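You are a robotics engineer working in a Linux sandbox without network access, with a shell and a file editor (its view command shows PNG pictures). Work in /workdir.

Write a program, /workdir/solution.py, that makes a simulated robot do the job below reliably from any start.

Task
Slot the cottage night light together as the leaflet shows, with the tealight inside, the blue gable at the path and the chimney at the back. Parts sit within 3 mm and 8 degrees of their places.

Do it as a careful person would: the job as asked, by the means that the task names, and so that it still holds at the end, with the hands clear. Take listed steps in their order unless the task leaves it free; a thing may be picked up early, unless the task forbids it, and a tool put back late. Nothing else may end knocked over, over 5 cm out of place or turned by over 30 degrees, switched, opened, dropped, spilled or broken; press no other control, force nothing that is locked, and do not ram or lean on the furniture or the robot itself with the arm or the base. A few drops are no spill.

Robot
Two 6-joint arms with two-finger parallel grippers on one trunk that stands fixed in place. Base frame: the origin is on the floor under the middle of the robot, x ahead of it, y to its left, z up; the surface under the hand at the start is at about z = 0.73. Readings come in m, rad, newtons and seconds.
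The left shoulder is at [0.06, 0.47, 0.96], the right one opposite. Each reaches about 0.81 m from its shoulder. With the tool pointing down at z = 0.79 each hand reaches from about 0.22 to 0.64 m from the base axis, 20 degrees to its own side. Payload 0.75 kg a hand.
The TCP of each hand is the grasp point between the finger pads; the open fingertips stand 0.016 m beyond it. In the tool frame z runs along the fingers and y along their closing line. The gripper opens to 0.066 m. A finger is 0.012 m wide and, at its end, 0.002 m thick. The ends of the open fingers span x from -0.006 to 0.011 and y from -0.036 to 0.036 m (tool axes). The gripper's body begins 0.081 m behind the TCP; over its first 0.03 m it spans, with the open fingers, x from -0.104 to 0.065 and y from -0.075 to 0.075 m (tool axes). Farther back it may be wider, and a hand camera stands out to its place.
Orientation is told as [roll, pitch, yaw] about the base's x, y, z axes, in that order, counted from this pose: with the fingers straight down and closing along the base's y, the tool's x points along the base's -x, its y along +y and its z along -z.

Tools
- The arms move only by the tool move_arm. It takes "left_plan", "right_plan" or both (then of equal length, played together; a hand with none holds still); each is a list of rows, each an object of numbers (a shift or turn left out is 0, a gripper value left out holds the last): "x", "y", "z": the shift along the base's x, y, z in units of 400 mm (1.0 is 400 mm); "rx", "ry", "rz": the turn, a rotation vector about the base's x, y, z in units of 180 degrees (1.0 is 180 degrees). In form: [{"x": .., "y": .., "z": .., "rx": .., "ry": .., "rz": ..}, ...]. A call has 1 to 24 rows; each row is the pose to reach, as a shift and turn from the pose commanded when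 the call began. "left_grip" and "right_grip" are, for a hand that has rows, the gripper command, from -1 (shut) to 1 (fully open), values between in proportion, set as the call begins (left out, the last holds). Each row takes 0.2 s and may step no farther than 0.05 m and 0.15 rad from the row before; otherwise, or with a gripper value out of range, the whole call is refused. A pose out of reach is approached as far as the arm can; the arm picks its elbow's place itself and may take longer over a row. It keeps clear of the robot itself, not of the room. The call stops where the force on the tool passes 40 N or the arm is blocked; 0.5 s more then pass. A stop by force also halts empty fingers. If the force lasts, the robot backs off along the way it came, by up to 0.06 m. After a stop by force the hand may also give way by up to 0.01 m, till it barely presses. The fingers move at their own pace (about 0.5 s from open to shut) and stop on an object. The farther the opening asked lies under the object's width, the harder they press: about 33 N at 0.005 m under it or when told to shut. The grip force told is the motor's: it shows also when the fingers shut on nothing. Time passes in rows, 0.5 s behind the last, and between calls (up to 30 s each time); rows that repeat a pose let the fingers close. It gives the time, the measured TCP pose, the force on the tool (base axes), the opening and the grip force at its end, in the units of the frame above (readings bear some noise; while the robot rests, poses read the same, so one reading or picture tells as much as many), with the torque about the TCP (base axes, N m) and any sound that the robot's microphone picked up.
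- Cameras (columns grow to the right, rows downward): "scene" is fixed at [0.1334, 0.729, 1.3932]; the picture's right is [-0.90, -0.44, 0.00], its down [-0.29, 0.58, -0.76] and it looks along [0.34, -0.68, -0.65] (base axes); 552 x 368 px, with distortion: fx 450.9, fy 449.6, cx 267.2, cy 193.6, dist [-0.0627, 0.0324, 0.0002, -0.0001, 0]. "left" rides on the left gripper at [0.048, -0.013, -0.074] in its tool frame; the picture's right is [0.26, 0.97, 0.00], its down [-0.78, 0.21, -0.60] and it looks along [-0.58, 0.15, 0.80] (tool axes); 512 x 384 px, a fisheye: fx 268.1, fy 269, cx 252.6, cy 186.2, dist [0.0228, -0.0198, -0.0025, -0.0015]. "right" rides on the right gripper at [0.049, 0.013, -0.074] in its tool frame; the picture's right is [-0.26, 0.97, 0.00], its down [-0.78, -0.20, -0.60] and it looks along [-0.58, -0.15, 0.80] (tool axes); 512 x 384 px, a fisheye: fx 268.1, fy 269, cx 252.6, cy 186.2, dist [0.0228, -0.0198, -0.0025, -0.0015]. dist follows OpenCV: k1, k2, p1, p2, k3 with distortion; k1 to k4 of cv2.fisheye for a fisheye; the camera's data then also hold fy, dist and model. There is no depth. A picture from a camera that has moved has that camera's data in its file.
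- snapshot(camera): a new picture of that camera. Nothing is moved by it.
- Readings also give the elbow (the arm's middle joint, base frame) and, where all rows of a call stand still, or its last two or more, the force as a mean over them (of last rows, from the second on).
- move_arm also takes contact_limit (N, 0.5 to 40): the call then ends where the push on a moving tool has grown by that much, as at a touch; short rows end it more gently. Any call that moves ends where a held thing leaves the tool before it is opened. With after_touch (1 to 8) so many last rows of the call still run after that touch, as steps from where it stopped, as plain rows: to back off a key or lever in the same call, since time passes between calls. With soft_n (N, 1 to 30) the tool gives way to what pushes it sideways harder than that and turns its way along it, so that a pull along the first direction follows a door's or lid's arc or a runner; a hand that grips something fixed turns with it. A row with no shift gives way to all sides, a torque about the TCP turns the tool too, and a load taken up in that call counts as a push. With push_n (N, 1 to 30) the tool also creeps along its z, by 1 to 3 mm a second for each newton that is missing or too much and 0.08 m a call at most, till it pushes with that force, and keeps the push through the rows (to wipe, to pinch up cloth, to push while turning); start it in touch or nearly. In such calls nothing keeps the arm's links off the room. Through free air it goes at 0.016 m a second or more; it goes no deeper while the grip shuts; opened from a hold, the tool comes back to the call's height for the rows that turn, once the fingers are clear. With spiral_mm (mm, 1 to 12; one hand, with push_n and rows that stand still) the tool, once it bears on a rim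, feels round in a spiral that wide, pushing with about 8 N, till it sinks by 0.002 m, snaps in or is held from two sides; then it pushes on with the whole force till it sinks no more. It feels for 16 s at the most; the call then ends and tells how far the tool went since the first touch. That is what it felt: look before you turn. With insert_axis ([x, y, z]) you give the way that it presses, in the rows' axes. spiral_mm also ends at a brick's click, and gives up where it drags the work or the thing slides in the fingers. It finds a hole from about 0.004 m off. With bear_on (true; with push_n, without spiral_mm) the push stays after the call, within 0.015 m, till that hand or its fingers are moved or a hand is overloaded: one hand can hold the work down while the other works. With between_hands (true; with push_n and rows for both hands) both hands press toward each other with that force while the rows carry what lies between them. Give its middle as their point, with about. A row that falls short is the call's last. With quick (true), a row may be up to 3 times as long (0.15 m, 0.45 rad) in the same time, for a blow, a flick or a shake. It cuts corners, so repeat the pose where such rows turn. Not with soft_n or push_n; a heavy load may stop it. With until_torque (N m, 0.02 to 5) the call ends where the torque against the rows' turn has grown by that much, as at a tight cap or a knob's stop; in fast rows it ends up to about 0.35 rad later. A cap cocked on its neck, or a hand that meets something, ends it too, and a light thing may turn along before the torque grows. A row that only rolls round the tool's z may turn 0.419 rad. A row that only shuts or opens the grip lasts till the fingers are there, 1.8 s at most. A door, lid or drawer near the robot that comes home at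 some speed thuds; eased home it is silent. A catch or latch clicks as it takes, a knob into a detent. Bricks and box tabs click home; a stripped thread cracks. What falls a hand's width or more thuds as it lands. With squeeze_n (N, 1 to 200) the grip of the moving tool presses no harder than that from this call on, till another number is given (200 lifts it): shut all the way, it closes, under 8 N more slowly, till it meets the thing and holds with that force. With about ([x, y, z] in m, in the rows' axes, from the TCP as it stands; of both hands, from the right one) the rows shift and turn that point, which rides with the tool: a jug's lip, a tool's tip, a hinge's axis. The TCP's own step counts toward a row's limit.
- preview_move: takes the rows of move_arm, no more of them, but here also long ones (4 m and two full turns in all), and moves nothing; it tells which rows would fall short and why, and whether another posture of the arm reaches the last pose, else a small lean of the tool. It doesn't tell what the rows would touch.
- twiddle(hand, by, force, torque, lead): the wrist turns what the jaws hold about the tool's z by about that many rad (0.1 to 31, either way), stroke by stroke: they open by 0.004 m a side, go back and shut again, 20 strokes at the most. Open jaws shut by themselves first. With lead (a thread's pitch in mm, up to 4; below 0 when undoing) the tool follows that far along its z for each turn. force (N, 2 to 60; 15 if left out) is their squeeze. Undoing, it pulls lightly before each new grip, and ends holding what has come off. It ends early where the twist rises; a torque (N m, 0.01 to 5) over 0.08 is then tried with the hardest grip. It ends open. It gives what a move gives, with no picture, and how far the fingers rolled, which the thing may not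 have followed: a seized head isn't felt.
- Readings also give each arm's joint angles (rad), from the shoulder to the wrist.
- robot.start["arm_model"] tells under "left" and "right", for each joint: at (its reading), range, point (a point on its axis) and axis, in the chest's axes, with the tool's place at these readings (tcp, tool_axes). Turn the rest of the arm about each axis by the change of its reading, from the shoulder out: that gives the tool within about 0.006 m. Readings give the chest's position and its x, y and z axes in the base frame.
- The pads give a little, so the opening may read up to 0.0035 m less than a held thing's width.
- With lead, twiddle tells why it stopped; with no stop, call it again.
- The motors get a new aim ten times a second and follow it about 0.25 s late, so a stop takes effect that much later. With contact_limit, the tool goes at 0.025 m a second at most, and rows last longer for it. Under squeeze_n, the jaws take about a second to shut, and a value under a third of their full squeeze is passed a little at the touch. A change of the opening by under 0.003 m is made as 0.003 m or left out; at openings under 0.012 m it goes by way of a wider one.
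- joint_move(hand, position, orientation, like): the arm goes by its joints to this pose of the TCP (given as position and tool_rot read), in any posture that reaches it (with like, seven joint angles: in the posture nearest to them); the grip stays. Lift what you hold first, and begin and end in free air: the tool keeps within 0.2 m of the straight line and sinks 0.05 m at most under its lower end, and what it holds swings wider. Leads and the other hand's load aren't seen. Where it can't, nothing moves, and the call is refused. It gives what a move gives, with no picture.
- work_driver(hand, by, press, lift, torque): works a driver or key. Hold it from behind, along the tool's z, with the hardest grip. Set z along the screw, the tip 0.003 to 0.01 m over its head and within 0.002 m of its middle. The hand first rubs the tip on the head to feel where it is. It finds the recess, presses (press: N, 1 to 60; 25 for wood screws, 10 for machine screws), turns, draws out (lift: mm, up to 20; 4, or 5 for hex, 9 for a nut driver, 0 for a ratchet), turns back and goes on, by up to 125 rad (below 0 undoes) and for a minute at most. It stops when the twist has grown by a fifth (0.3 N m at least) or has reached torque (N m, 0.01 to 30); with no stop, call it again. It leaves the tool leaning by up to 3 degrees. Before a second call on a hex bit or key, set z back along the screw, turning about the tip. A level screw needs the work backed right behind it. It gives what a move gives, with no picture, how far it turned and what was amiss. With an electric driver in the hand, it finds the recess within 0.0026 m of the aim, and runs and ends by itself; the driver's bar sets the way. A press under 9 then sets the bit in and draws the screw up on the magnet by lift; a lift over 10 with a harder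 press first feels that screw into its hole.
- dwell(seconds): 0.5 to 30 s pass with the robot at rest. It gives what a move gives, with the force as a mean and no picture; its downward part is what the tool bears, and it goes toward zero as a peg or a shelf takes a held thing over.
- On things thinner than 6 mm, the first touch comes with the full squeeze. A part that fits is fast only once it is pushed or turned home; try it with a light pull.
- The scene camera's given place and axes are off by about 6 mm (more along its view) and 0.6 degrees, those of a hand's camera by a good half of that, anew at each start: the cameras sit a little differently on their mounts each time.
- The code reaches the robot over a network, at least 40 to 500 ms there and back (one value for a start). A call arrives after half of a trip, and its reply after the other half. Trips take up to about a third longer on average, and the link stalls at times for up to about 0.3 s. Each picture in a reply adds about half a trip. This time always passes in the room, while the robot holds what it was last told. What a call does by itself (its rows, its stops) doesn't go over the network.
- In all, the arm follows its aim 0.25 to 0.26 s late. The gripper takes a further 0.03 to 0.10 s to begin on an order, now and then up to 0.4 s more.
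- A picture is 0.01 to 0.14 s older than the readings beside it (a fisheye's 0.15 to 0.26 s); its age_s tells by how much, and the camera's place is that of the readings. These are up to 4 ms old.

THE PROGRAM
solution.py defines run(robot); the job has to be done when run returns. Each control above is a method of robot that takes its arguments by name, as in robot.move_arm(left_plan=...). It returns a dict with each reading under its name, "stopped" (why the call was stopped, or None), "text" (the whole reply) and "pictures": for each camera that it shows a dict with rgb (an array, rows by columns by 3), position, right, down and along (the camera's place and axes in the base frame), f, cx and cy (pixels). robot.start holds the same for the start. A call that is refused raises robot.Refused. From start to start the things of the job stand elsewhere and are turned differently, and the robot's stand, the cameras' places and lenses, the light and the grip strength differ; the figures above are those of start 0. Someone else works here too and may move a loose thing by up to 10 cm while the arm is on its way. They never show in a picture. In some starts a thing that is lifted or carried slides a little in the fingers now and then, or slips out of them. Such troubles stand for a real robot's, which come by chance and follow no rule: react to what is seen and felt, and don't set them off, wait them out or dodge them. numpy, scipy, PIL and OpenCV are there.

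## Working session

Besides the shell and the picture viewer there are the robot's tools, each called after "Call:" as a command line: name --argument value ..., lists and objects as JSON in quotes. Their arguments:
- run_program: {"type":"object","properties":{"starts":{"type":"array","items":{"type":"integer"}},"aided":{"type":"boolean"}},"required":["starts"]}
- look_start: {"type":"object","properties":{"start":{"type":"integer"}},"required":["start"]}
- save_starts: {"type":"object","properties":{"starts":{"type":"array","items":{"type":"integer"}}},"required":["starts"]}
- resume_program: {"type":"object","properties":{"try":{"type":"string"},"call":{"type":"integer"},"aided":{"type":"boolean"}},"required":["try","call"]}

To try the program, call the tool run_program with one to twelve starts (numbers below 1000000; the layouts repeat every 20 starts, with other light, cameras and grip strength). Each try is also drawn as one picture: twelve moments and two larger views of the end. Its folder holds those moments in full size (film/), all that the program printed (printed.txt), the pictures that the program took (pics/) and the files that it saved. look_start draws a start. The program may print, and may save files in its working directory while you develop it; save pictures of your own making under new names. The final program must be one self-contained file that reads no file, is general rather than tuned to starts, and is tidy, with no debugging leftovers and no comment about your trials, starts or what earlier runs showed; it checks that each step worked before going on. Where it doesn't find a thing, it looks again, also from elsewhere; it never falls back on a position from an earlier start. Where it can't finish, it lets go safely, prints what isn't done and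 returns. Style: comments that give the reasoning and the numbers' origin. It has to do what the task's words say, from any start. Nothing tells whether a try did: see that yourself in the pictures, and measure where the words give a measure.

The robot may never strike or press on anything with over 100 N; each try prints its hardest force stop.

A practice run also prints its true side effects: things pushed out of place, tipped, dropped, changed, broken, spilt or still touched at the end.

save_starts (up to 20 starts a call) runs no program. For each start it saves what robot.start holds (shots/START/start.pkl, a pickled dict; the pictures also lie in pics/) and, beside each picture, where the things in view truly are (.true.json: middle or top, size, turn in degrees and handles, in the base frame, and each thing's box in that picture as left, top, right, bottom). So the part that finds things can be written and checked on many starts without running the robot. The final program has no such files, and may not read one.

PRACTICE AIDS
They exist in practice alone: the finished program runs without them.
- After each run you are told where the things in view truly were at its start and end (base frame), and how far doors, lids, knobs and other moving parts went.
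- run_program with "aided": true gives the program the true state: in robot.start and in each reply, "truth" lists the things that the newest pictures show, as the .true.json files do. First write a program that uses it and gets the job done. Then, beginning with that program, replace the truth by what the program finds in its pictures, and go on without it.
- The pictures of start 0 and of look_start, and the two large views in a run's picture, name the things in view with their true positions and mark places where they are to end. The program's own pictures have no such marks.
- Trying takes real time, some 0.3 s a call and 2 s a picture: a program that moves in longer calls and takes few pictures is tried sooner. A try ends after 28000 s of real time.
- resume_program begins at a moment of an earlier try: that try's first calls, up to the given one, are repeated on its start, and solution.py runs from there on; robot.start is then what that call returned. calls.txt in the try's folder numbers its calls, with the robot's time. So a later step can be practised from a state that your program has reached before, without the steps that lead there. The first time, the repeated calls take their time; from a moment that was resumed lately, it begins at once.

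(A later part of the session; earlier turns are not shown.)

```bash
cd /workdir; cat src/65_work.py src/70_job.py
```

```text
# ---------------------------------------------------------------------------------------------
# Taking hold of things, passing them on, and moving the base
# ---------------------------------------------------------------------------------------------

GRIPPED = spread(1.5, 0.15, 1.5, 0.3, 2, 0.3)  # in the tool's axes: the fingers centre and square what they hold
SLID = spread(4, 0.1, 4, 0.2, 6, 0.2)  # how far it may slide between them while it is carried


def look(room, hands, wanted):
    """Corrects the belief by a picture from each of these hands; tells which of the wanted things showed."""
    for hand in hands:
        hand.relax()
    return room.see([hand.snapshot() for hand in hands], wanted + [finger for hand in hands for finger in hand.fingers])


def withdraw(hand, length, way=UP):
    """Straight up or out, and slowly over the first 0.012 m, where slots and fingers are still engaged."""
    start = hand.pose()
    lengths = np.unique(np.minimum(np.r_[0.003, 0.006, 0.009, np.arange(0.012, length + 0.01, 0.01)], length))
    path = hand.angles_for(np.array([shifted(start, far * way) for far in lengths]))
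    path = path[np.logical_and.accumulate(allowed(path, -0.06))]
    if len(path):
        hand.follow(path)


def come_down(room, hand, thing, grasp):
    """Brings the fingers to the grasp, after a look from just before it whether the thing is still there."""
    offered = hand.partner.held is thing
    obstacles = room.solids() + room.fixtures() + (hand.partner.solids() + hand.partner.load() if offered else [])
    way, length = way_out(thing, thing.pose(), grasp, offered)
    hovers = hand.angles_for(np.array([shifted(thing.pose() @ grasp.tool, far * way) for far in np.arange(length, 0.16, 0.005)]))
    hover = next((angles for angles in hovers if allowed(angles) and room.gap(hand.arrived(angles), obstacles) > 0.008), None)
    if hover is None:
        raise Trouble(f"no room to open the fingers above the {thing.name}")
    room.travel(hand, hover, may_ask=not offered)
    if not look(room, room.hands if offered else [hand], [thing]).get(thing):
        thing.known = offered
        raise Trouble(f"the {thing.name} isn't where it was")
    tool = thing.pose() @ grasp.tool
    way, length = way_out(thing, thing.pose(), grasp, offered)
    hand.grip(grasp.opening)
    hand.follow(hand.line(shifted(tool, (length - 0.005) * way)))
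    hand.settle(shifted(tool, (length - 0.01) * way), PINCH, 0.6)
    if length > 0.024:
        hand.follow(hand.line(shifted(tool, 0.005 * way), 0.008))
    hand.settle(tool, PINCH, 0.8)
    if grasp.makeshift and not offered:  # a panel that lies flat needs the fingertips right on the ground
        hand.settle(shifted(tool, -0.003 * way), PINCH, 0.8, force=2.5)
    if (hand.pose() - tool)[:3, 3] @ way > (0.001 if grasp.makeshift and not offered else 0.003):
        withdraw(hand, length, way)
        raise Trouble(f"the fingers met something on their way to the {thing.name}")


def holds(hand):
    """The pads give a little: plywood of 0.004 m reads as 0.0026 m or more."""
    return hand.opening > 0.7 * hand.grasp.width - 0.001


def let_go(hand, thing, axial=False):
    way, length = way_out(thing, thing.pose(), hand.hold(thing), axial)
    hand.relax()
    hand.grip(max(hand.grasp.opening, hand.opening + 0.003))
    hand.held = None
    withdraw(hand, length, way)


def take(room, hand, thing, grasp):
    """Comes down on a thing and grips it; from then on it rides with the tool."""
    come_down(room, hand, thing, grasp)
    hand.relax()
    hand.grip(0, squeeze_n=thing.squeeze)
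    hand.grasp, found = grasp, hand.opening
    if not holds(hand) or found > grasp.width + 0.002:
        let_go(hand, thing, hand.partner.held is thing)
        thing.loosen(NUDGED)
        raise Trouble(f"the fingers closed to {found / MM:.0f} mm on the {thing.name}")
    off = as_six(inv(hand.pose()) @ thing.pose() @ grasp.tool)
    thing.attach(hand.tool, nudge(off * (1, 0, 1, 0, 1, 0)) @ inv(grasp.tool), np.zeros(6))
    thing.loosen(GRIPPED, hand.pose())


def engaged(room, part):
    """Whether the part is past the last gate of its seat."""
    place = (inv(room.base.pose() @ part.seat) @ part.pose())[:3, 3]
    return norm(place[:2]) < 0.008 and place[2] < part.gates[-1] - 0.003


def pick(room, hand, part, grasp):
    take(room, hand, part, grasp)
    hand.held = part
    if part.racked:
        part.racked = False
        part.home[0].loosen(NUDGED)
    if not engaged(room, part):  # one that only sits askew is set straight where it is
        withdraw(hand, 0.03)


def check_hold(room, hand):
    """Looks how far the held part has slid in the fingers."""
    part = hand.held
    part.loosen(SLID, hand.pose())
    if not look(room, [hand], [part]).get(part, True):
        raise Trouble(f"the {part.name} doesn't show in the fingers")


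def set_down(room, hand, goal):
    part = hand.held
    room.travel(hand, hand.angles_for(shifted(goal, 0.03 * UP) @ inv(part.local)))
    check_hold(room, hand)
    for height, force in ((0.012, 4), (0.004, 4), (-0.006, 2.5), (-0.006, 5)):
        hand.settle(shifted(goal, height * UP) @ inv(part.local), carry(part.local, part.shape.middle), 1, force)
        if (part.pose() - goal)[2, 3] < 0.002 and height < 0:
            break
    if (part.pose() - goal)[2, 3] > 0.004:
        raise Trouble(f"the {part.name} met something on its way down")
    stand(room, part, shifted(goal, (part.pose() - goal)[:3, 3] * (1, 1, 0)), 2, 3)
    let_go(hand, part)


def hand_over(room, giver):
    """The other hand takes the held part, in a way that brings it nearer to being slotted in."""
    part, taker = giver.held, giver.partner
    grasp, T = passing(room, giver)
    room.travel(giver, giver.angles_for(T @ inv(part.local)))
    part.loosen(SLID, giver.pose())
    take(room, taker, part, grasp)
    taker.held = part
    let_go(giver, part, axial=True)
    room.go_home(giver, may_ask=False)


def drag_base(room, way):
    """Slides the base along its way, as far as one hold allows."""
    base = room.base
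    hand, grasp, count = base_hold(room, way)
    room.make_way(hand, hand.angles_for(way[:count] @ grasp.tool))
    take(room, hand, base, grasp)
    path = hand.angles_for(way[:count] @ inv(base.local))
    try:
        hand.follow([angles for a, b in zip([hand.angles, *path], path) for angles in ((a + b) / 2, b)], rest=2)
        for _ in range(3):
            # The arm is soft and stays behind by what the base's friction takes, so it is led on by that.
            if apart(base.pose(), way[count - 1])[0] > 0.002:
                hand.send([hand.command + 0.9 * (path[-1] - hand.angles)] * 2)
    finally:
        stand(room, base, flat(*base.pose()[:2, 3], TABLE + BASE_HEIGHT, yaw_of(base.pose())))
        base.loosen(spread(0, 0, 0, 0, 0, 4), hand.pose())  # it turns between the fingertips
        let_go(hand, base)
        base.known = still_there(room, base)


# ---------------------------------------------------------------------------------------------
# Slotting a part in
# ---------------------------------------------------------------------------------------------

# The lead-ins of tabs and slots forgive about 1.4 mm. Where that isn't enough, these offsets are tried in turn.
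PECKS = [(0, 0), (0, 0), (0.7, 0.7), (-0.7, -0.7), (0.7, -0.7), (-0.7, 0.7), (0, 1.5), (0, -1.5)]


def aim(room, part, height):
    """Where the part has to be at this height above its seat. Its mates lean a little in their slots;
    it goes with them on the way in, and draws them straight at the end."""
    T = shifted(room.base.pose() @ part.seat, height * UP)
    offs = [carry(mate.pose() @ inv(room.base.pose() @ mate.seat), T[:3, 3]) - T[:3, 3] for mate in part.mates]
    return shifted(T, np.mean(offs, axis=0) * (1, 1, 0)) if offs and height > 0 else T


def foot(part):
    """The middle of the part's lowest edge, in its own frame."""
    return part.shape.corners[:, 2].min() * UP * (part.name != "roof")


def misfit(room, part):
    """How far the part is from its place, as a share of the 3 mm and 8 degrees that are allowed."""
    T = inv(room.base.pose() @ part.seat) @ part.pose()
    angle = tilt_of(T) if part.round else norm(rot_vector(T[:3, :3]))
    return max(norm(carry(T, part.shape.middle) - part.shape.middle) / 0.003, angle / (8 * DEG))


def post_watcher(room, hand, part):
    """Sets the other hand's camera where it sees the part go in; tells which hands can look."""
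    tools = [aim(room, part, height) @ inv(part.local) for height in (0, part.entry + CARRIED)]
    others = [solid for T in tools for solid in hand.solids(hand.angles_for(T))]
    points = part.shape.points[::len(part.shape.points) // 40 + 1]
    points = np.vstack([carry(aim(room, part, height), points) for height in (0, part.entry)])
    bearing = aim(room, part, 0)[:3, :3] @ rot((35 + 50 * room.setbacks) * DEG * UP) @ X
    for distances in ((0.12, 0.2), (0.2, 0.32)):
        angles = room.viewpoint(hand.partner, points, distances, from_above(30, bearing, 0.5), [room.base], others)
        if angles is not None:
            room.travel(hand.partner, angles, may_ask=False)
            return room.hands
    return [hand]


def slot_in(room, hand):
    base, part, planned = room.base, hand.held, hand.held.local
    gates = [] if engaged(room, part) else part.gates
    if len(gates):
        room.travel(hand, hand.angles_for(aim(room, part, part.entry + CARRIED) @ inv(part.local)))
    hands = post_watcher(room, hand, part)

    def height():
        return (carry(inv(base.pose()) @ part.pose(), foot(part)) - carry(part.seat, foot(part)))[2]

    def bring(level, aside=(0, 0), force=4):
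        goal = aim(room, part, level) @ at(*aside)
        hand.settle(goal @ inv(part.local), carry(part.local, foot(part)), force=force)

    def watch(doubt):
        """A look, after allowing for what a touch may have shifted."""
        part.loosen(doubt, hand.pose())
        base.loosen(0.3 * NUDGED)
        for mate in part.mates:
            mate.loosen(0.5 * IN_SLOT)
        seen = look(room, hands, [part, base, *part.mates])
        for thing in (base, part):
            if not seen.get(thing):
                thing.known = thing is hand.held
                raise Trouble(f"the {thing.name} doesn't show where it should")
        distance, angle = apart(inv(planned), inv(part.local))
        if hand.held and (distance > 0.012 or angle > 12 * DEG):  # the hand would go where there may be no room
            raise Trouble(f"the {part.name} has slid in the fingers")

    watch(SLID if len(gates) else GRIPPED)
    if not len(gates):
        bring(0)
    for gate in gates:
        for aside in PECKS:
            bring(gate + 0.005)
            watch(0.5 * GRIPPED)
            bring(gate + 0.002, aside)
            bring(gate - 0.005, aside)
            if height() < gate - 0.003:
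                break
            withdraw(hand, gate + 0.012 - height())
        else:
            raise Trouble(f"the {part.name} doesn't go in")
    for force in (3.5, 6, 10):  # no harder than it takes: the harder the arm presses, the more it pushes aside
        bring(-0.002, force=force)
        watch(GRIPPED)
        if height() < 0.0013:
            break
    if height() > 0.0025:
        raise Trouble(f"the {part.name} sticks {height() / MM:.0f} mm above its place")
    if height() < 0.0013 and misfit(room, part) > 0.45:  # the roof has play along its ridge
        bring(0.0005)
    part.attach(base, part.seat, IN_SLOT)
    part.seated = True
    let_go(hand, part)
    watch(np.zeros(6))
    room.inspected &= misfit(room, part) < 0.7


# ---------------------------------------------------------------------------------------------
# The job
# ---------------------------------------------------------------------------------------------

PATIENCE = 10  # so many steps may fail for one part
# A sum that fails on an odd picture counts as a failed step too, so that no part is left hanging in the air.
FAULTS = (Trouble, ArithmeticError, LookupError, RuntimeError, ValueError, cv2.error)


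def wake_up(room):
    """The fingers, seen before two backgrounds, show how each camera sits on its mount.

    All later steps rest on this, so the best of many fits is taken.
    """
    for hand in room.hands:
        hand.take_over()
        hand.follow(hand.line(shifted(hand.pose(), (0, 0.06 * hand.side, 0))))
        pictures = [hand.develop(hand.robot.start["pictures"][hand.name]["rgb"]), hand.snapshot()]
        max((Fit(pictures, hand.fingers, seed) for seed in range(16)), key=Fit.merit).accept()


def survey(room):
    """Finds everything, and learns the errors of the arms and their cameras on the way."""
    room.go_home(room.right)
    search(room, [room.base], (0.46, 0.04))
    for hand, rack in zip(room.hands, room.racks):
        # The base's slots make it the best mark; each view has the wrist at other angles.
        for turn in range(5):
            bearing = rot(turn * 72 * DEG * UP) @ X
            points = outline([room.base])
            angles = room.viewpoint(hand, points, (0.2, 0.28), from_above((75, 45)[turn % 2], bearing), roam=True)
            if angles is not None:
                room.travel(hand, angles)
                room.see([hand.snapshot()], [room.base] + hand.fingers)
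        search(room, [rack], (0.42, 0.32 * hand.side))
        room.go_home(hand)
    search(room, [part for part in room.parts if not part.racked], LOOKOUTS[0])
    room.margin, room.surveyed = 0.014, True


def find_again(room, thing):
    """Looks for a thing that didn't show in its place; a panel in a rack may have gone with the rack."""
    thing.known = still_there(room, thing)
    if not thing.known:
        if thing.racked and not still_there(room, thing.home[0]):
            thing = thing.home[0]
        thing.racked = thing.seated = False
        search(room, [thing], thing.middle(), fallen=True)


def inspect(room):
    """Looks the work over from all round. What is missing or askew has to be done again."""
    parts = [part for part in room.parts[1:] if part.seated]  # the tealight is out of sight, in its recess
    verdicts = []
    for part in parts:
        part.loosen(KNOCKED)
    room.base.loosen(NUDGED)
    for turn in range(4 if parts else 0):
        hand, bearing = room.hands[turn % 2], rot((45 + 90 * (turn // 2)) * DEG * UP) @ X
        picture = room.view(hand, outline(parts), (0.2, 0.28), from_above(35, bearing), parts)
        verdicts.append(room.see([picture], [room.base] + parts))
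    shown = [part for part in parts if any(verdict.get(part) for verdict in verdicts)]
    for part in parts:
        if part not in shown and any(part in verdict for verdict in verdicts) and not any(part in other.mates for other in shown):
            find_again(room, part)
    room.inspected = True
    askew = next((part for part in parts if part.seated and misfit(room, part) > 0.7 + 0.05 * part.failures), None)
    if askew:
        # A part that others are slotted onto is set straight by the last of them; the pot is too loose for that.
        part = [part for part in parts if part is askew or askew in part.mates and not part.round][-1]
        print(f"the {askew.name} sits askew")
        part.seated = False
        askew.failures += 1
        if askew.failures > PATIENCE:
            raise Hopeless(f"the {askew.name} stays askew")


def park(room, part, way):
    """Takes a part to a free spot, from which it can go on to its seat; tells whether that could be done."""
    goals, dislike = parking_spots(room, part, way)
    plan = choose(room, part, goals, dislike)
    if plan:
        hand, grasp, k = plan
        pick(room, hand, part, grasp)
        set_down(room, hand, goals[k])
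    return bool(plan)


def fetch(room, part):
    """Picks the part up to slot it in. Failing that it is moved to a better spot, or picked up in any way."""
    plan = choose(room, part, seats(room, part))
    if not plan and not part.home and not engaged(room, part) and park(room, part, room.base.pose()[None]):
        return
    plan = plan or choose(room, part)
    if not plan:
        raise Trouble(f"no way to take hold of the {part.name}")
    pick(room, plan[0], part, plan[1])


def put_away(room, hand):
    """Puts the held part back into its rack or, if it has none or is held in a makeshift way, onto a free spot."""
    part, grasp = hand.held, hand.hold(hand.held)
    if part.home and not grasp.makeshift:
        goals = part.home[0].pose() @ part.home[1] @ part.twins
    else:
        down = part.downs[np.argmax(part.downs @ grasp.tool[:3, 2])]
        spots = free_spots(room, part, down, base_way(room), SPINS)
        goals, _ = roomiest(room, part, spots, strain(hand, spots @ grasp.tool), 24)
    k = best_goal(room, hand, part, grasp, goals)
    if k is None:
        return hand_over(room, hand)
    set_down(room, hand, goals[k])


def deliver(room, hand):
    """Slots the held part in. If it is held badly for that, it is passed on or, if it has slid, put away to be taken anew."""
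    part, goals = hand.held, seats(room, hand.held)
    if hand.grasp.makeshift:
        return hand_over(room, hand)
    k = best_goal(room, hand, part, hand.hold(part), goals)
    if k is None:
        return (hand_over if best_goal(room, hand, part, hand.grasp, goals) is None else put_away)(room, hand)
    if not engaged(room, part):
        part.seat = part.seat @ part.twins[k]
    slot_in(room, hand)


def bring_base(room):
    """One step toward having the base at its site."""
    way = base_way(room)
    for part in loose_parts(room):
        if base_gap(way, part).min() < 0.02:
            if not park(room, part, way):
                raise Trouble(f"the {part.name} is in the way of the base")
            return
    drag_base(room, way)


def next_step(room, part):
    """Does what is needed next to get this part into its place; part is None when all are in."""
    if not room.surveyed:
        return survey(room)
    holder = next((hand for hand in room.hands if hand.held), None)
    lost = [thing for thing in room.things if not thing.known]
    distance, angle = apart(room.base.pose(), building_site(room))
    begun = any(other.seated for other in room.parts)  # then the base is only brought back if it has gone far
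    astray = distance > (0.025 if begun else 0.012) or angle > (12 if begun else 5) * DEG
    if lost:
        find_again(room, lost[0])
    elif holder:
        (deliver if holder.held is part and not astray else put_away)(room, holder)
    elif not room.inspected:
        inspect(room)
    elif astray:
        bring_base(room)
    else:
        fetch(room, part)


def recover(room):
    """After a step went wrong: notes what has been dropped, and draws the hands up out of whatever they are in."""
    for hand in room.hands:
        part = hand.held
        if part and not (holds(hand) and part.parent is hand.tool):
            hand.held = None
            if part.parent is hand.tool:
                part.attach(room.table, inv(room.table.pose()) @ laid_down(room, part, part.pose()), np.zeros(6))
                part.known = False
        if not hand.held and hand.squeeze > 5:
            hand.grip(max(hand.opening + 0.004, 0.012))
        for height in np.arange(0, 0.1, 0.01):
            angles = hand.angles_for(shifted(hand.pose(), height * UP))
            if room.gap(hand.solids(angles) + hand.load(angles), room.solids()) > 0.008:
                break
        if height:
            withdraw(hand, height)


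def build(room):
    troubled = False
    for _ in range(12 * len(room.parts)):
        part = next((part for part in room.parts if not part.seated), None)
        if part is None and room.inspected:
            return
        culprit = part or room.base
        room.setbacks = culprit.failures
        try:
            if troubled:
                recover(room)
            troubled = False
            next_step(room, part)
            if part and all(other.seated for other in room.parts):
                room.inspected = False
        except FAULTS as trouble:
            print(trouble)
            troubled, room.inspected = True, False
            culprit.failures += 1
            if culprit.failures > PATIENCE:
                raise Hopeless(f"too many tries failed for the {culprit.name}") from None
    raise Hopeless("the steps lead nowhere")


def lower(room, hand):
    """The last resort: takes the held part straight down until it touches something, and lets go of it there."""
    part = hand.held
    hand.settle(shifted(hand.pose(), (TABLE - carry(part.pose(), part.shape.corners)[:, 2].min()) * UP), PINCH, 2)
    part.attach(room.table, inv(room.table.pose()) @ part.pose(), np.zeros(6))
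    let_go(hand, part)


def leave(room):
    """Lets go safely of what is still held, and takes the hands away from the work."""
    for release in (put_away, put_away, put_away, lower, lower):
        try:
            recover(room)
            for hand in room.hands:
                if hand.held:
                    release(room, hand)
            if not any(hand.held for hand in room.hands):
                for hand in room.hands:
                    room.go_home(hand)
                return
        except FAULTS as trouble:
            print(trouble)


def run(robot):
    room = Room(robot)
    try:
        wake_up(room)
        build(room)
        print("The night light is put together.")
    except (Hopeless, *FAULTS) as reason:
        print(f"Not done, as {reason}. Not in place:", ", ".join(part.name for part in room.parts if not part.seated))
    leave(room)
```

Call:
run_program --starts '[50,51,52,53]'

```text
start 50: the program ran to its end; ended at 1827 s after 1240 calls; force stops 0; side effects: none; picture: runs/028_start50/film.png
truly, at the start (base frame, m): cottage base middle [0.432, -0.017, 0.738], turned 12.0 degrees; door gable middle [0.495, 0.313, 0.783], turned -96.0 degrees; side wall panel middle [0.428, 0.32, 0.76], turned -96.0 degrees; tabbed tree half middle [0.365, 0.326, 0.769], turned -96.0 degrees; picket fence middle [0.304, 0.332, 0.753], turned -96.0 degrees; window gable middle [0.483, 0.194, 0.783], turned -96.0 degrees; side wall panel middle [0.417, 0.2, 0.76], turned -96.0 degrees; tabbed tree half middle [0.353, 0.206, 0.769], turned -96.0 degrees; picket fence middle [0.292, 0.212, 0.753], turned -96.0 degrees; pointed tree half middle [0.43, -0.416, 0.769], turned -97.0 degrees; pointed tree half middle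 [0.495, -0.424, 0.769], turned -97.0 degrees; battery tealight middle [0.366, -0.195, 0.756], turned 67.0 degrees; cottage roof middle [0.52, -0.264, 0.772], turned -96.0 degrees; chimney pot middle [0.399, -0.512, 0.743], turned -113.0 degrees; snowman figure middle [0.487, -0.52, 0.755], turned -156.0 degrees; roof board middle [0.409, -0.338, 0.736], turned -97.0 degrees
truly, at the end (base frame, m): cottage base middle [0.351, 0.046, 0.738], turned 1.0 degrees; door gable middle [0.352, 0.036, 0.785], turned 0.0 degrees; side wall panel middle [0.315, 0.068, 0.772], turned -89.0 degrees; tabbed tree half middle [0.263, 0.07, 0.771], turned 1.0 degrees; picket fence middle [0.418, -0.018, 0.755], turned -179.0 degrees; window gable middle [0.351, 0.1, 0.785], turned 0.0 degrees; side wall panel middle [0.387, 0.069, 0.772], turned -89.0 degrees; tabbed tree half middle [0.439, 0.073, 0.771], turned 1.0 degrees; picket fence middle [0.288, -0.02, 0.755], turned -179.0 degrees; pointed tree half middle [0.263, 0.07, 0.781], turned 91.0 degrees; pointed tree half middle [0.44, 0.073, 0.781], turned -89.0 degrees; cottage roof middle [0.351, 0.068, 0.826], turned 1.0 degrees; chimney pot middle [0.351, 0.1, 0.864], turned 113.0 degrees; snowman figure middle [0.277, 0.016, 0.762], turned 43.0 degrees; roof board middle [0.409, -0.338, 0.736], turned -97.0 degrees; wall board middle [0.391, 0.263, 0.736], turned -95.0 degrees
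The night light is put together.

start 51: the program ran to its end; ended at 1726 s after 1222 calls; force stops 0; side effects: none; picture: runs/028_start51/film.png
truly, at the start (base frame, m): cottage base middle [0.41, 0.124, 0.738], turned 15.0 degrees; door gable middle [0.493, 0.484, 0.783], turned -85.0 degrees; side wall panel middle [0.426, 0.479, 0.76], turned -85.0 degrees; tabbed tree half middle [0.363, 0.474, 0.769], turned -85.0 degrees; picket fence middle [0.302, 0.469, 0.753], turned -85.0 degrees; window gable middle [0.503, 0.365, 0.783], turned -85.0 degrees; side wall panel middle [0.436, 0.359, 0.76], turned -85.0 degrees; tabbed tree half middle [0.373, 0.354, 0.769], turned -85.0 degrees; picket fence middle [0.311, 0.349, 0.753], turned -85.0 degrees; pointed tree half middle [0.456, -0.27, 0.769], turned -90.0 degrees; pointed tree half middle [0.521, -0.27, 0.769], turned -90.0 degrees; battery tealight middle [0.407, -0.054, 0.75], turned 57.0 degrees; cottage roof middle [0.486, -0.15, 0.778], turned -90.0 degrees; chimney pot middle [0.312, -0.18, 0.755], turned 17.0 degrees; snowman figure middle [0.528, -0.027, 0.755], turned 150.0 degrees; wall board middle [0.401, 0.417, 0.736], turned -85.0 degrees
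truly, at the end (base frame, m): cottage base middle [0.344, 0.048, 0.738], turned 3.0 degrees; door gable middle [0.345, 0.038, 0.785], turned -178.0 degrees; side wall panel middle [0.307, 0.069, 0.772], turned 93.0 degrees; tabbed tree half middle [0.255, 0.069, 0.771], turned 3.0 degrees; picket fence middle [0.412, -0.014, 0.755], turned -177.0 degrees; window gable middle [0.342, 0.102, 0.785], turned 2.0 degrees; side wall panel middle [0.379, 0.071, 0.772], turned -87.0 degrees; tabbed tree half middle [0.431, 0.077, 0.771], turned -177.0 degrees; picket fence middle [0.282, -0.02, 0.755], turned -177.0 degrees; pointed tree half middle [0.254, 0.069, 0.781], turned 93.0 degrees; pointed tree half middle [0.432, 0.077, 0.781], turned -87.0 degrees; cottage roof middle [0.343, 0.071, 0.826], turned 3.0 degrees; chimney pot middle [0.342, 0.103, 0.864], turned -69.0 degrees; snowman figure middle [0.271, 0.015, 0.762], turned 153.0 degrees; wall board middle [0.402, 0.417, 0.736], turned -85.0 degrees; roof board middle [0.427, -0.195, 0.736], turned -90.0 degrees
The night light is put together.

start 52: the program ran to its end; ended at 1687 s after 1354 calls; force stops 0; side effects: none; picture: runs/028_start52/film.png
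truly, at the start (base frame, m): cottage base middle [0.481, 0.078, 0.738], turned -93.0 degrees; door gable middle [0.469, 0.424, 0.783], turned -84.0 degrees; side wall panel middle [0.402, 0.418, 0.76], turned -84.0 degrees; tabbed tree half middle [0.339, 0.412, 0.769], turned -84.0 degrees; picket fence middle [0.278, 0.406, 0.753], turned -84.0 degrees; window gable middle [0.48, 0.305, 0.783], turned -84.0 degrees; side wall panel middle [0.414, 0.298, 0.76], turned -84.0 degrees; tabbed tree half middle [0.35, 0.292, 0.769], turned -84.0 degrees; picket fence middle [0.289, 0.286, 0.753], turned -84.0 degrees; pointed tree half middle [0.445, -0.315, 0.769], turned -90.0 degrees; pointed tree half middle [0.51, -0.315, 0.769], turned -90.0 degrees; battery tealight middle [0.304, -0.068, 0.75], turned -21.0 degrees; cottage roof middle [0.338, -0.283, 0.778], turned 104.0 degrees; chimney pot middle [0.571, -0.327, 0.743], turned -34.0 degrees; snowman figure middle [0.391, -0.422, 0.755], turned -61.0 degrees; wall board middle [0.378, 0.355, 0.736], turned -84.0 degrees
truly, at the end (base frame, m): cottage base middle [0.342, 0.048, 0.738], turned -1.0 degrees; door gable middle [0.342, 0.038, 0.785], turned -1.0 degrees; side wall panel middle [0.306, 0.071, 0.772], turned -91.0 degrees; tabbed tree half middle [0.255, 0.075, 0.771], turned -1.0 degrees; picket fence middle [0.406, -0.018, 0.755], turned 179.0 degrees; window gable middle [0.343, 0.102, 0.785], turned -1.0 degrees; side wall panel middle [0.379, 0.069, 0.772], turned -91.0 degrees; tabbed tree half middle [0.431, 0.072, 0.771], turned 179.0 degrees; picket fence middle [0.276, -0.016, 0.755], turned 179.0 degrees; pointed tree half middle [0.255, 0.075, 0.781], turned 89.0 degrees; pointed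 tree half middle [0.431, 0.072, 0.781], turned -91.0 degrees; cottage roof middle [0.343, 0.071, 0.826], turned -1.0 degrees; chimney pot middle [0.343, 0.103, 0.864], turned 10.0 degrees; snowman figure middle [0.267, 0.02, 0.762], turned 119.0 degrees; wall board middle [0.378, 0.355, 0.736], turned -84.0 degrees; roof board middle [0.414, -0.24, 0.736], turned -90.0 degrees
the fingers met something on their way to the base
the left arm was stopped: stopped in row 24 (left hand): the held thing left the tool; the commanded pose is now the measured one
The night light is put together.

start 53: the program ran to its end; ended at 1740 s after 1036 calls; force stops 1, the hardest at 40 N; side effects: none; picture: runs/028_start53/film.png
truly, at the start (base frame, m): cottage base middle [0.493, 0.015, 0.738], turned 77.0 degrees; door gable middle [0.552, 0.363, 0.783], turned -93.0 degrees; side wall panel middle [0.485, 0.367, 0.76], turned -93.0 degrees; tabbed tree half middle [0.422, 0.371, 0.769], turned -93.0 degrees; picket fence middle [0.36, 0.375, 0.753], turned -93.0 degrees; window gable middle [0.545, 0.243, 0.783], turned -93.0 degrees; side wall panel middle [0.478, 0.247, 0.76], turned -93.0 degrees; tabbed tree half middle [0.414, 0.251, 0.769], turned -93.0 degrees; picket fence middle [0.353, 0.255, 0.753], turned -93.0 degrees; pointed tree half middle [0.464, -0.403, 0.769], turned -96.0 degrees; pointed tree half middle [0.529, -0.41, 0.769], turned -96.0 degrees; battery tealight middle [0.357, -0.204, 0.762], turned -165.0 degrees; cottage roof middle [0.543, -0.258, 0.778], turned -20.0 degrees; chimney pot middle [0.565, -0.359, 0.755], turned 155.0 degrees; snowman figure middle [0.314, -0.02, 0.755], turned -165.0 degrees; wall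 board middle [0.452, 0.309, 0.736], turned -93.0 degrees
truly, at the end (base frame, m): cottage base middle [0.348, 0.046, 0.738], turned 2.0 degrees; door gable middle [0.348, 0.036, 0.785], turned 1.0 degrees; side wall panel middle [0.312, 0.067, 0.772], turned 92.0 degrees; tabbed tree half middle [0.415, 0.138, 0.742], turned -59.0 degrees; picket fence middle [0.36, 0.375, 0.753], turned -93.0 degrees; window gable middle [0.346, 0.1, 0.785], turned 2.0 degrees; side wall panel middle [0.383, 0.069, 0.772], turned -88.0 degrees; tabbed tree half middle [0.26, 0.069, 0.771], turned 1.0 degrees; picket fence middle [0.353, 0.255, 0.753], turned -93.0 degrees; pointed tree half middle [0.464, -0.403, 0.769], turned -96.0 degrees; pointed tree half middle [0.529, -0.41, 0.769], turned -96.0 degrees; cottage roof middle [0.347, 0.068, 0.826], turned 2.0 degrees; chimney pot middle [0.347, 0.1, 0.865], turned -97.0 degrees; snowman figure middle [0.304, -0.141, 0.756], turned -166.0 degrees; wall board middle [0.452, 0.309, 0.736], turned -93.0 degrees; roof board middle [0.443, -0.325, 0.736], turned -96.0 degrees
the left arm was stopped: stopped in row 1 (left hand): the force on the tool passed its limit at 40 N (the readings are from after the stop); the commanded pose is now the measured one
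the roof sits askew
the tabbed tree half isn't where it was
the fingers closed to 0 mm on the tabbed tree half
the tabbed tree half isn't where it was
no way to take hold of the tabbed tree half
no way to take hold of the tabbed tree half
no way to take hold of the tabbed tree half
no way to take hold of the tabbed tree half
no way to take hold of the tabbed tree half
no way to take hold of the tabbed tree half
no way to take hold of the tabbed tree half
no way to take hold of the tabbed tree half
no way to take hold of the tabbed tree half
no way to take hold of the tabbed tree half
Not done, as too many tries failed for the tabbed tree half. Not in place: tabbed tree half, pointed tree half, pointed tree half, snowman, fence, fence
```

View /workdir/runs/028_start53/film.png

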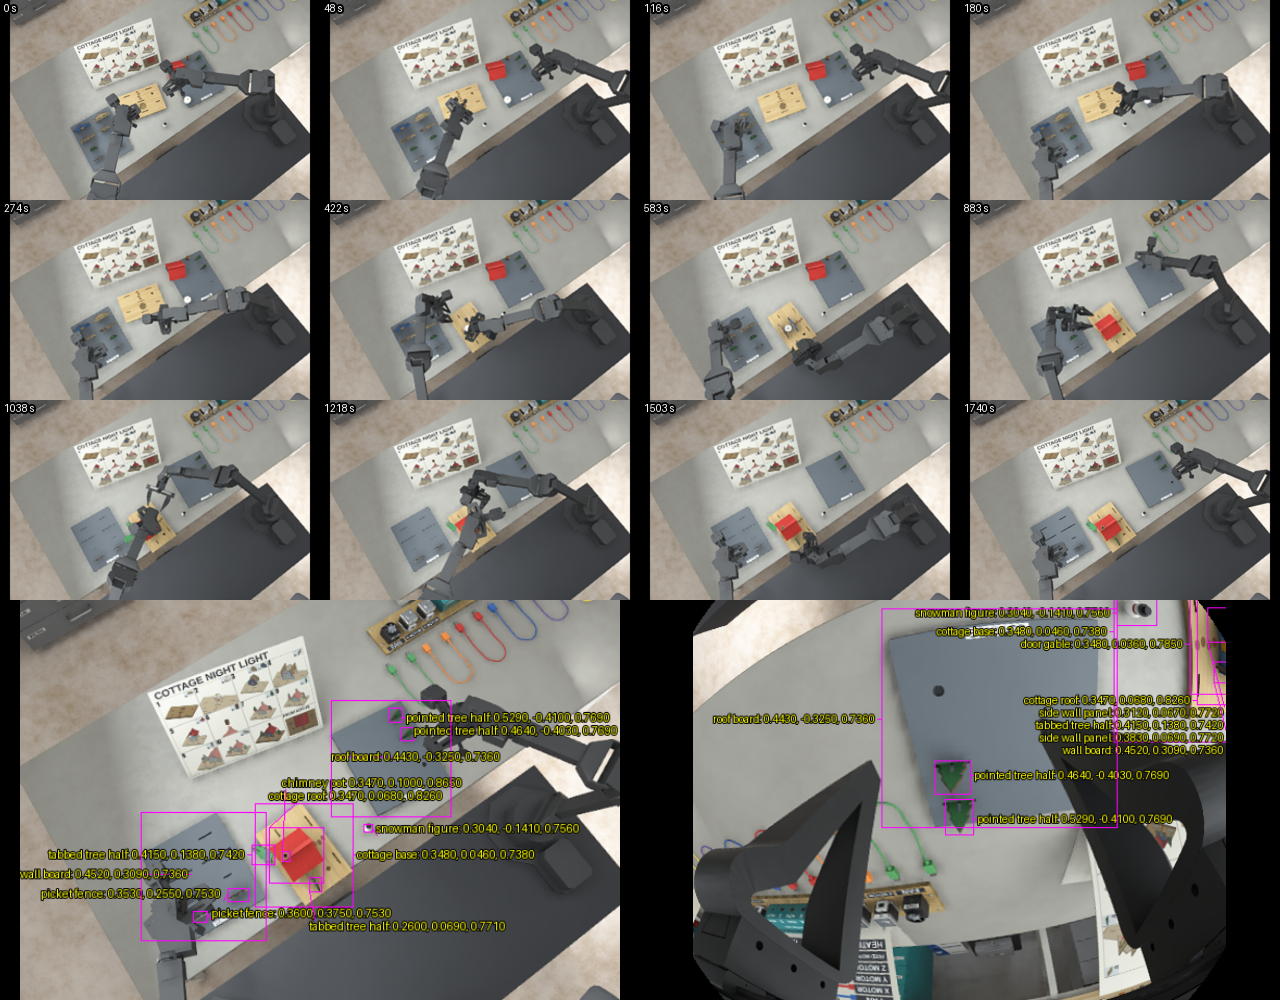

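```bash
cd /workdir; ls runs/028_start53 | head; ls runs/028_start53/pics | wc -l; ls runs/028_start53/film; head -5 runs/028_start53/calls.txt | cut -c1-200; grep -n -i 'stop' runs/028_start53/calls.txt | head -5 | cut -c1-300; cat dev/hooks.py; cat dev/x5.py dev/x8.py dev/cfg.py
```

```text
calls.txt
film
film.png
pics
printed.txt
solution.py
382
00_0s.png
01_48s.png
02_116s.png
03_180s.png
04_274s.png
05_422s.png
06_583s.png
07_883s.png
08_1038s.png
09_1218s.png
10_1503s.png
11_1740s.png
1 1.2 s joint_move
2 3.0 s move_arm
3 3.1 s snapshot
4 7.1 s joint_move
5 8.9 s move_arm


# ===== development hooks (never part of the final file) =====
import pickle, time, traceback
np.set_printoptions(linewidth=200,suppress=True,precision=2)
LOGF=open('log.txt','w'); CALLS=[]; MOVES=[]; TRUTH={}; COUNT=[0]; DRAW=[True]
def log(*a): LOGF.write(' '.join(['[%d]'%len(CALLS),*map(str,a)])+'\n'); LOGF.flush()
class Recorder:
    def __init__(s,robot):
        s.r=robot; s.start=robot.start; s.Refused=robot.Refused; s.note(robot.start)
    def note(s,o):
        if o.get('truth'): tr=o['truth']; tr=tr['things'] if isinstance(tr,dict) else tr; TRUTH['now']=tr; TRUTH.setdefault('all',[]).extend(tr)
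    def __getattr__(s,name):
        def call(**kw):
            try: o=getattr(s.r,name)(**kw)
            except s.Refused as e: CALLS.append((name,kw,str(e))); log('REFUSED',name,e); raise
            s.note(o); c=dict(o)
            if c.get('pictures'): c['pictures']={k:{**v,'rgb':cv2.imencode('.png',v['rgb'])[1]} for k,v in c['pictures'].items()}
            CALLS.append((name,kw,c))
            if o.get('stopped') and name!='snapshot': log('STOPPED',o['stopped'])
            for line in o['text'].split('\n'):
                if 'sound' in line or 'heard' in line: log('SOUND',line)
            return o
        return call
def draw(fit,i=0,s=1.5):
    pc=fit.pictures[i]; im=cv2.resize(pc.rgb.clip(0,255).astype(np.uint8),None,fx=s,fy=s,interpolation=cv2.INTER_CUBIC); first=0
    for b,e in fit.found:
        if e.picture is pc:
            for uv,h in zip(e.uv,fit.hits[first:first+len(e.uv)]):
                cv2.circle(im,tuple(np.round(((uv+.5)*s-.5)*16).astype(int)),11,(0,255,255) if h else (255,0,255),-1,cv2.LINE_AA,4)
        first+=len(e.uv)
    return np.ascontiguousarray(im[::-1,::-1])
def show(fit,tag):
    COUNT[0]+=1
    log('fit%03d'%COUNT[0],tag,' '.join('%s %.2f(%d)'%(b.name[:6],fit.support(b),fit.count(b)[1]) for b in fit.wanted if b.name!='finger'),'chi %.1f'%(fit.x@fit.x))
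    if DRAW[0]: cv2.imwrite('f%03d.jpg'%COUNT[0],np.hstack([draw(fit,i) for i in range(len(fit.pictures))])[...,::-1],[1,88])
_accept=Fit.accept
def accept(s): show(s,'ok'); _accept(s)
Fit.accept=accept
_send=Hand.send
def send(s,commands,**o):
    a=s.angles; c0=s.command; r=_send(s,commands,**o); MOVES.append((s.name,len(CALLS),a,c0,np.array(commands),s.angles,s.opening,o,None)); return r
Hand.send=send
def mm(T): return np.r_[T[:3,3]*1e3,rot_vector(T[:3,:3])/DEG]
def traced(f,fmt=lambda *a,**k:''):
    def g(*a,**k):
        t=time.process_time(); log('>',f.__name__,fmt(*a,**k))
        try: r=f(*a,**k)
        except Trouble as e: log('<',f.__name__,'TROUBLE',e); raise
        log('<',f.__name__,r if isinstance(r,(bool,float,np.bool_)) else '','%.1fs'%(time.process_time()-t)); return r
    return g
examine=traced(examine,lambda room,th,spot,d:'%s %s'%(th.name,spot*1e3))
search=traced(search,lambda room,th,near,**k:[t.name for t in th])
_hints=hints
def hints(room,pc,th,downs):
    S=_hints(room,pc,th,downs); log('  hints',th.name,' '.join('%.2f(%d,%d)'%(w,*p[:2]*1e3) for w,p in S)); return S
NAMES={'base':'cottage base','left rack':'wall board','right rack':'roof board','tealight':'battery tealight','blue gable':'door gable','side wall':'side wall panel','roof':'cottage roof','snowman':'snowman figure','fence':'picket fence'}
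def versus(th,key='now'):
    c=[t for t in TRUTH.get(key,[]) if t['name']==NAMES.get(th.name,th.name)]
    if not c or not th.known: return '%s known=%s'%(th.name,th.known)
    t=min(c,key=lambda t:norm(th.middle()-t['centre']))
    return '%s off %s yaw %.1f tilt %.1f/%s'%(th.name,((th.middle()-t['centre'])*1e3).round(1),wrap(yaw_of(th.pose())-t['yaw']*DEG)/DEG,tilt_of(th.pose())/DEG,t.get('tilt'))
def dev_run(body,robot):
    r=Recorder(robot); t=time.time()
    try: body(r)
    except Exception: log(traceback.format_exc()); print(traceback.format_exc()[-600:])
    finally: log('cpu',time.process_time(),'wall',time.time()-t); pickle.dump(dict(start=r.start,calls=CALLS,moves=MOVES,states=STATES),open('rec.pkl','wb'))
STATES={}; ROOM=[None]
_room_init=Room.__init__
def room_init(s,robot): _room_init(s,robot); ROOM[0]=s
Room.__init__=room_init
def dump_state():
    room=ROOM[0]; F=room.belief.frames; ix=lambda f:None if f is None else F.index(f)
    STATES[len(CALLS)]=dict(cov=room.belief.covariance.astype(np.float32),frames=[(ix(f.parent),f.local,getattr(f,'known',None),getattr(f,'seated',None)) for f in F],
        hands=[(h.angles,h.opening,list(h.casts),ix(h.held),h.command,None) for h in room.hands],room=(room.ahead,room.aside,room.margin),slots=[ix(p) for p in room.parts if p.racked],seats=[p.seat for p in room.parts],
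        grasps=[h.grasp and vars(h.grasp) for h in room.hands],flags=(room.surveyed,room.inspected))
_snapshot=Hand.snapshot
def snapshot(s): p=_snapshot(s); dump_state(); return p
Hand.snapshot=snapshot

def resume(robot,run,k):
    """The room as it was after snapshot call k of that run."""
    R=pickle.load(open('/workdir/runs/%s/rec.pkl'%run,'rb')); robot.start=R['start']; room=Room(robot); S=R['states'][k]; F=room.belief.frames
    room.belief.covariance=np.pad(S['cov'].astype(float),(0,6*len(F)-len(S['cov'])))
    for f,(p,l,kn,se) in zip(F,S['frames']):
        f.parent=None if p is None else F[p]; f.local=l
        if kn is not None: f.known=kn
        if se is not None: f.seated=se
    for h,(a,o,c,held,cmd,b) in zip(room.hands,S['hands']): h.chain.angles=a; h.opening=o; h.casts=list(c); h.held=None if held is None else F[held]; h.command=cmd
    room.ahead,room.aside,room.margin=S['room']
    for p in room.parts: p.racked=F.index(p) in S['slots']
    room.surveyed,room.inspected=S.get('flags',(True,True))
    for h,g in zip(room.hands,S.get('grasps',[])): h.grasp=g and Grasp(**g)
    for p,T in zip(room.parts,S.get('seats',[])):
        if p.seated or any(h.held is p for h in room.hands): p.seat=T
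    CALLS.extend([('old',{},{})]*k); return room
def mark(room,tag):
    room.left.snapshot(); log('MARK',tag)
for _n,_f in dict(come_down=lambda room,h,th,g:'%s %s lean %.0f%s'%(h.name,th.name,np.arccos(-(th.pose()@g.tool)[2,2])/DEG,' makeshift w%.0f'%(g.width*1e3) if g.makeshift else ''),drag_base=lambda room,w:len(w)).items():
    globals()[_n]=traced(globals()[_n],_f)
_settle=Hand.settle
def settle(s,T,tip,within=.5,force=4):
    n=len(CALLS); m=lambda:np.r_[(carry(T,tip)-carry(s.pose(),tip))*1e3,rot_vector(T[:3,:3]@s.pose()[:3,:3].T)/DEG]
    a=m(); _settle(s,T,tip,within,force); log('  settle' if not s.held or s.pressing()<force else '  pressed',len(CALLS)-n,'calls',a[:3].round(1),'->',m().round(1),'p%.1f'%s.pressing())
Hand.settle=settle
def offs(p):
    if p is None: return ''
    room=ROOM[0]; z=(inv(room.base.pose())@p.pose())[2,3]-p.seat[2,3]; T=inv(shifted(aim(room,p,z),-z*UP))@p.pose(); return 'off %s %s'%(((carry(T,foot(p))-foot(p))*1e3).round(1),(rot_vector(T[:3,:3])/DEG).round(1))
_look=look
def look(room,hands,wanted):
    r=_look(room,hands,wanted); p=wanted[0]
    if any(h.held is p for h in hands) or p.parent is room.base: log('  look',offs(p),'sd',(p.doubt(room.base)*[1e3,1e3,1e3,57,57,57]).round(1))
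    return r
slot_in=traced(slot_in,lambda room,h:'%s %s'%(h.name,h.held.name))
_grip=Hand.grip
def grip(s,o,**k):
    a=s.pose(); _grip(s,o,**k)
    if o<.06: log('  grip %.1f -> %.1f'%(o*1e3,s.opening*1e3),'moved',mm(inv(a)@s.pose())[:3].round(1))
Hand.grip=grip

_next=next_step
def next_step(room,part):
    if room.surveyed and not any(h.held for h in room.hands): mark(room,'step '+(part.name if part else 'end'))
    try: _next(room,part)
    except Trouble as e: log('FAILED',part and part.name,e); raise
    except Hopeless: raise
    except Exception: log('FAILED CRASH',traceback.format_exc()); raise
    if part and part.seated:
        log('SEATED',versus(part),'|',versus(room.base),'misfit %.2f'%misfit(room,part))
        if room.parts.index(part)+1>=UPTO and UPTO<14: raise Hopeless('UPTO')
for _n in ('park','set_down','find_again','hand_over','put_away','still_there','passing','leave'): globals()[_n]=traced(globals()[_n],lambda room,*a:' '.join(x.name for x in a if hasattr(x,'name')))
_inspect=inspect
def inspect(room):
    log('> inspect'); _inspect(room); log('INSPECTED',' '.join('%s%.1f'%(p.name[:3],3*misfit(room,p)) for p in room.parts if p.seated))
_slot_in=slot_in
def slot_in(room,hand):
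    FIRST[0]=(hand,hand.held,hand.held.local); _slot_in(room,hand)
FIRST=[None]; _look2=look
def look(room,hands,wanted):
    r=_look2(room,hands,wanted)
    if FIRST[0]:
        h,p,L=FIRST[0]; FIRST[0]=None; P=carry(inv(L),PINCH); log('  SLIDE',p.name,((carry(p.local,P)-PINCH)*1e3).round(1),(rot_vector(p.local[:3,:3]@L[:3,:3].T)/DEG).round(1))
    return r
_whole=run
def run(robot):
    if not FROM: return _whole(robot)
    room=resume(robot,*FROM)
    try: build(room); print('done')
    except Hopeless as e: print(e)
    leave(room)
# drop test: DROPS = {start key or None: [(part index, where), ...]}; where: 'lift', 'mid', 'hover'
def drop(room,hand):
    r=hand.robot; row=[dict(x=0.)]*3
    log('DROP',hand.held.name,(hand.held.middle()*1e3).round(0))
    r.move_arm(**{hand.name+'_plan':row,hand.name+'_grip':float(np.clip(2*(hand.opening+.012)/FULLY_OPEN-1,-1,1))}); r.dwell(seconds=1.5)
    hand.call('move_arm',**{hand.name+'_plan':row*2,hand.name+'_grip':-1.}); hand.take_over()
    raise Trouble('the held thing left the tool')
_slot3=slot_in
def slot_in(room,hand):
    part=hand.held; k=part if part in DROPS else room.parts.index(part)
    if k in DROPS:
        share=DROPS.pop(k); goal=hand.angles_for(aim(room,part,part.entry+CARRIED)@inv(part.local))
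        if share>=1: room.travel(hand,goal)
        elif share>0:
            room.make_way(hand,[goal]); path=[hand.angles]
            for stop in room.route(hand,goal,room.obstacles(hand)): path+=list(joint_line(path[-1],stop,.02))
            hand.follow(path[1:max(2,int(share*len(path)))])
        drop(room,hand)
    _slot3(room,hand)
if DROPS=='all':
    _build=build; _next3=next_step
    def print(*a): log('PRINT',*a)
    def build(room):
        global DROPS
        rnd=np.random.default_rng(int(room.left.robot.start['pictures']['left']['rgb'].sum())); DROPS={p:rnd.uniform(-.05,1.05) for p in room.parts}
        for _ in range(14):
            try: return _build(room)
            except Hopeless as e:
                bad=[next((p for p in room.parts if not p.seated),None)]; log('SKIP',e)
                if bad[0] is None: return
                bad+=[p for p in room.parts if not p.seated and set(p.mates)&set(bad)]; bad+=[p for p in room.parts if not p.seated and set(p.mates)&set(bad)]
                leave(room); room.inspected=True
                room.parts[:]=[p for p in room.parts if p not in bad]; room.things[:]=[p for p in room.things if p not in bad or p.known]
                for p in room.things:
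                    if not p.known: log('SKIP lost',p.name); return
    PATIENCE=4
FROM=None; UPTO=14; DROPS='all'
```

```bash
cd /workdir/runs/028_start53; grep joint_move calls.txt | tr '\n' ';'; echo; ls pics | sed -n '1,6p;200,204p'; awk '$2>960 && $2<1130' calls.txt | awk '{printf "%s:%s%s ", $1, int($2), substr($4,1,1)}'; echo; cat /workdir/dev/dv.py | head -70
```

```text
1 1.2 s joint_move;4 7.1 s joint_move;642 949.3 s joint_move;
000_left.json
000_left.png
000_right.json
000_right.png
000_scene.json
000_scene.png
465_right.png
472_left.json
472_left.png
473_right.json
473_right.png
647:960m 648:962m 649:962s 650:967m 651:972m 652:972s 653:978m 654:981m 655:981s 656:984m 657:990m 658:991m 659:991s 660:997m 661:998m 662:998s 663:1000m 664:1001m 665:1002m 666:1003m 667:1003m 668:1004m 669:1005m 670:1006m 671:1007m 672:1008m 673:1009m 674:1009m 675:1011m 676:1012m 677:1013m 678:1014m 679:1016m 680:1018m 681:1019m 682:1019s 683:1019s 684:1022m 685:1022m 686:1023m 687:1024m 688:1025m 689:1026m 690:1026m 691:1027m 692:1028m 693:1029m 694:1030m 695:1031m 696:1031s 697:1031s 698:1036m 699:1037m 700:1040m 701:1041m 702:1042m 703:1042s 704:1042s 705:1048m 706:1049m 707:1050m 708:1050s 709:1053m 710:1053s 711:1056m 712:1056s 713:1060m 714:1060s 715:1062m 716:1062s 717:1065m 718:1065s 719:1071m 720:1074m 721:1074s 722:1077m 723:1077s 724:1081m 725:1081s 726:1086m 727:1090m 728:1090s 729:1094m 730:1097m 731:1098s 732:1101m 733:1107m 734:1109m 735:1109s 736:1114m 737:1115m 738:1115s 739:1117m 740:1118m 741:1119m 742:1119m 743:1120m 744:1121m 745:1122m 746:1123m 747:1124m 748:1124m 749:1125m 750:1126m 751:1127m 752:1128m 753:1129m 
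import sys,glob,pickle,os,json,time; sys.path.insert(0,'/workdir/dev')
exec(compile('\n'.join(open(f).read() for f in sorted(glob.glob('/workdir/src/*.py'))),'src','exec'))
from geo import sv,camT,toolT
np.set_printoptions(linewidth=200,suppress=True,precision=2)
def draw(fit,i=0,s=1.5):
    pc=fit.pictures[i]; im=cv2.resize(pc.rgb.clip(0,255).astype(np.uint8),None,fx=s,fy=s,interpolation=cv2.INTER_CUBIC); first=0
    for b,e in fit.found:
        if e.picture is pc:
            for uv,h in zip(e.uv,fit.hits[first:first+len(e.uv)]):
                cv2.circle(im,tuple(np.round(((uv+.5)*s-.5)*16).astype(int)),11,(0,255,255) if h else (255,0,255),-1,cv2.LINE_AA,4)
        first+=len(e.uv)
    return np.ascontiguousarray(im[::-1,::-1])
def tile(ims,cols,name='/workdir/v/a.png'):
    ims=list(ims)
    while len(ims)%cols: ims.append(ims[0]*0)
    sv(name,np.vstack([np.hstack(ims[i:i+cols]) for i in range(0,len(ims),cols)]))
class Still:
    def __init__(s,n): s.start=pickle.load(open(f'/workdir/shots/{n}/start.pkl','rb')); s.truth=json.load(open(glob.glob(f'/workdir/shots/{n}/pics/*scene*.true.json')[0]))['things']
    def true(s,name): return [t for t in s.truth if t['name']==name]
def mm(T): return np.r_[T[:3,3]*1e3,rot_vector(T[:3,:3])/DEG]
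class Rec:
    """A recorded run; at(k) puts the room in the state after snapshot call k and gives its picture."""
    def __init__(s,run):
        s.dir=sorted(glob.glob('/workdir/runs/%s*'%run))[0]; s.R=pickle.load(open(s.dir+'/rec.pkl','rb')); s.start=s.R['start']; s.room=Room(s); s.calls=s.R['calls']
    def thing(s,name,i=0): return [t for t in s.room.things if t.name==name][i]
    def at(s,k):
        S=s.R['states'][k]; room=s.room; F=room.belief.frames; room.belief.covariance=np.pad(S['cov'].astype(float),(0,6*len(F)-len(S['cov'])))
        for f,(p,l,kn,se) in zip(F,S['frames']):
            f.parent=None if p is None else F[p]; f.local=l
            if kn is not None: f.known=kn
            if se is not None: f.seated=se
        for h,(a,o,c,held,cmd,b) in zip(room.hands,S['hands']): h.chain.angles=a; h.opening=o; h.casts=list(c); h.held=None if held is None else F[held]; h.command=cmd
        room.ahead,room.aside,room.margin=S['room']
        for p in room.parts: p.racked=F.index(p) in S['slots']
        for h,g in zip(room.hands,S.get('grasps',[])): h.grasp=g and Grasp(**g)
        for p,T in zip(room.parts,S.get('seats',[])): p.seat=T
        return s.picture(k)
    def picture(s,k):
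        n,kw,o=s.calls[k-1]; h=s.room.hands[kw['camera']=='right']; s.hand=h
        return h.develop(cv2.imdecode(o['pictures'][h.name]['rgb'],1))
    def truth(s,k,name):
        tr=s.calls[k-1][2].get('truth') or []; tr=tr['things'] if isinstance(tr,dict) else tr
        return [t for t in tr if t['name']==name]
TN={'base':'cottage base','left rack':'wall board','right rack':'roof board','tealight':'battery tealight','blue gable':'door gable','side wall':'side wall panel','roof':'cottage roof','snowman':'snowman figure','fence':'picket fence'}
def layout(n):
    """A room with everything at its true place (racks from their panels)."""
    s=Still(n); room=Room(s); tr=[t for f in glob.glob(f'/workdir/shots/{n}/pics/*.true.json') for t in json.load(open(f))['things']]
    get=lambda name:[t for t in tr if t['name']==name]
    def put(th,T): th.attach(room.table,inv(room.table.pose())@T,np.zeros(6)); th.known=True
    t=get('cottage base')[0]; put(room.base,flat(*t['centre'][:2],.746,t['yaw']*DEG))
    t=get('door gable')[0]; put(room.racks[0],flat(*t['centre'][:2],.742,t['yaw']*DEG)@at(60,-96))
    t=min(get('pointed tree half'),key=lambda t:t['centre'][0]); put(room.racks[1],flat(*t['centre'][:2],.742,t['yaw']*DEG)@at(-75,-30))
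    for p in room.parts:
        if p.racked: p.attach(*p.home,np.zeros(6)); p.known=True
        elif get(TN.get(p.name,p.name)):
            t=get(TN.get(p.name,p.name))[0]; T=flat(0,0,0,t['yaw']*DEG)
            if t.get('tilt',0)>60: T=flat(0,0,0,(t['yaw']+{2:-94,8:0}[n%20]*0-90)*DEG)@resting(p,p.downs[1])
            T=shifted(T,np.array(t['centre'])-carry(T,p.shape.middle)); put(p,T if t.get('tilt',0)==0 else laid_down(room,p,T))
        else: print('missing',n,p.name)
    for th in room.things:
        if th.known: room.make_space(th)
    room.margin=.014
    return room
```

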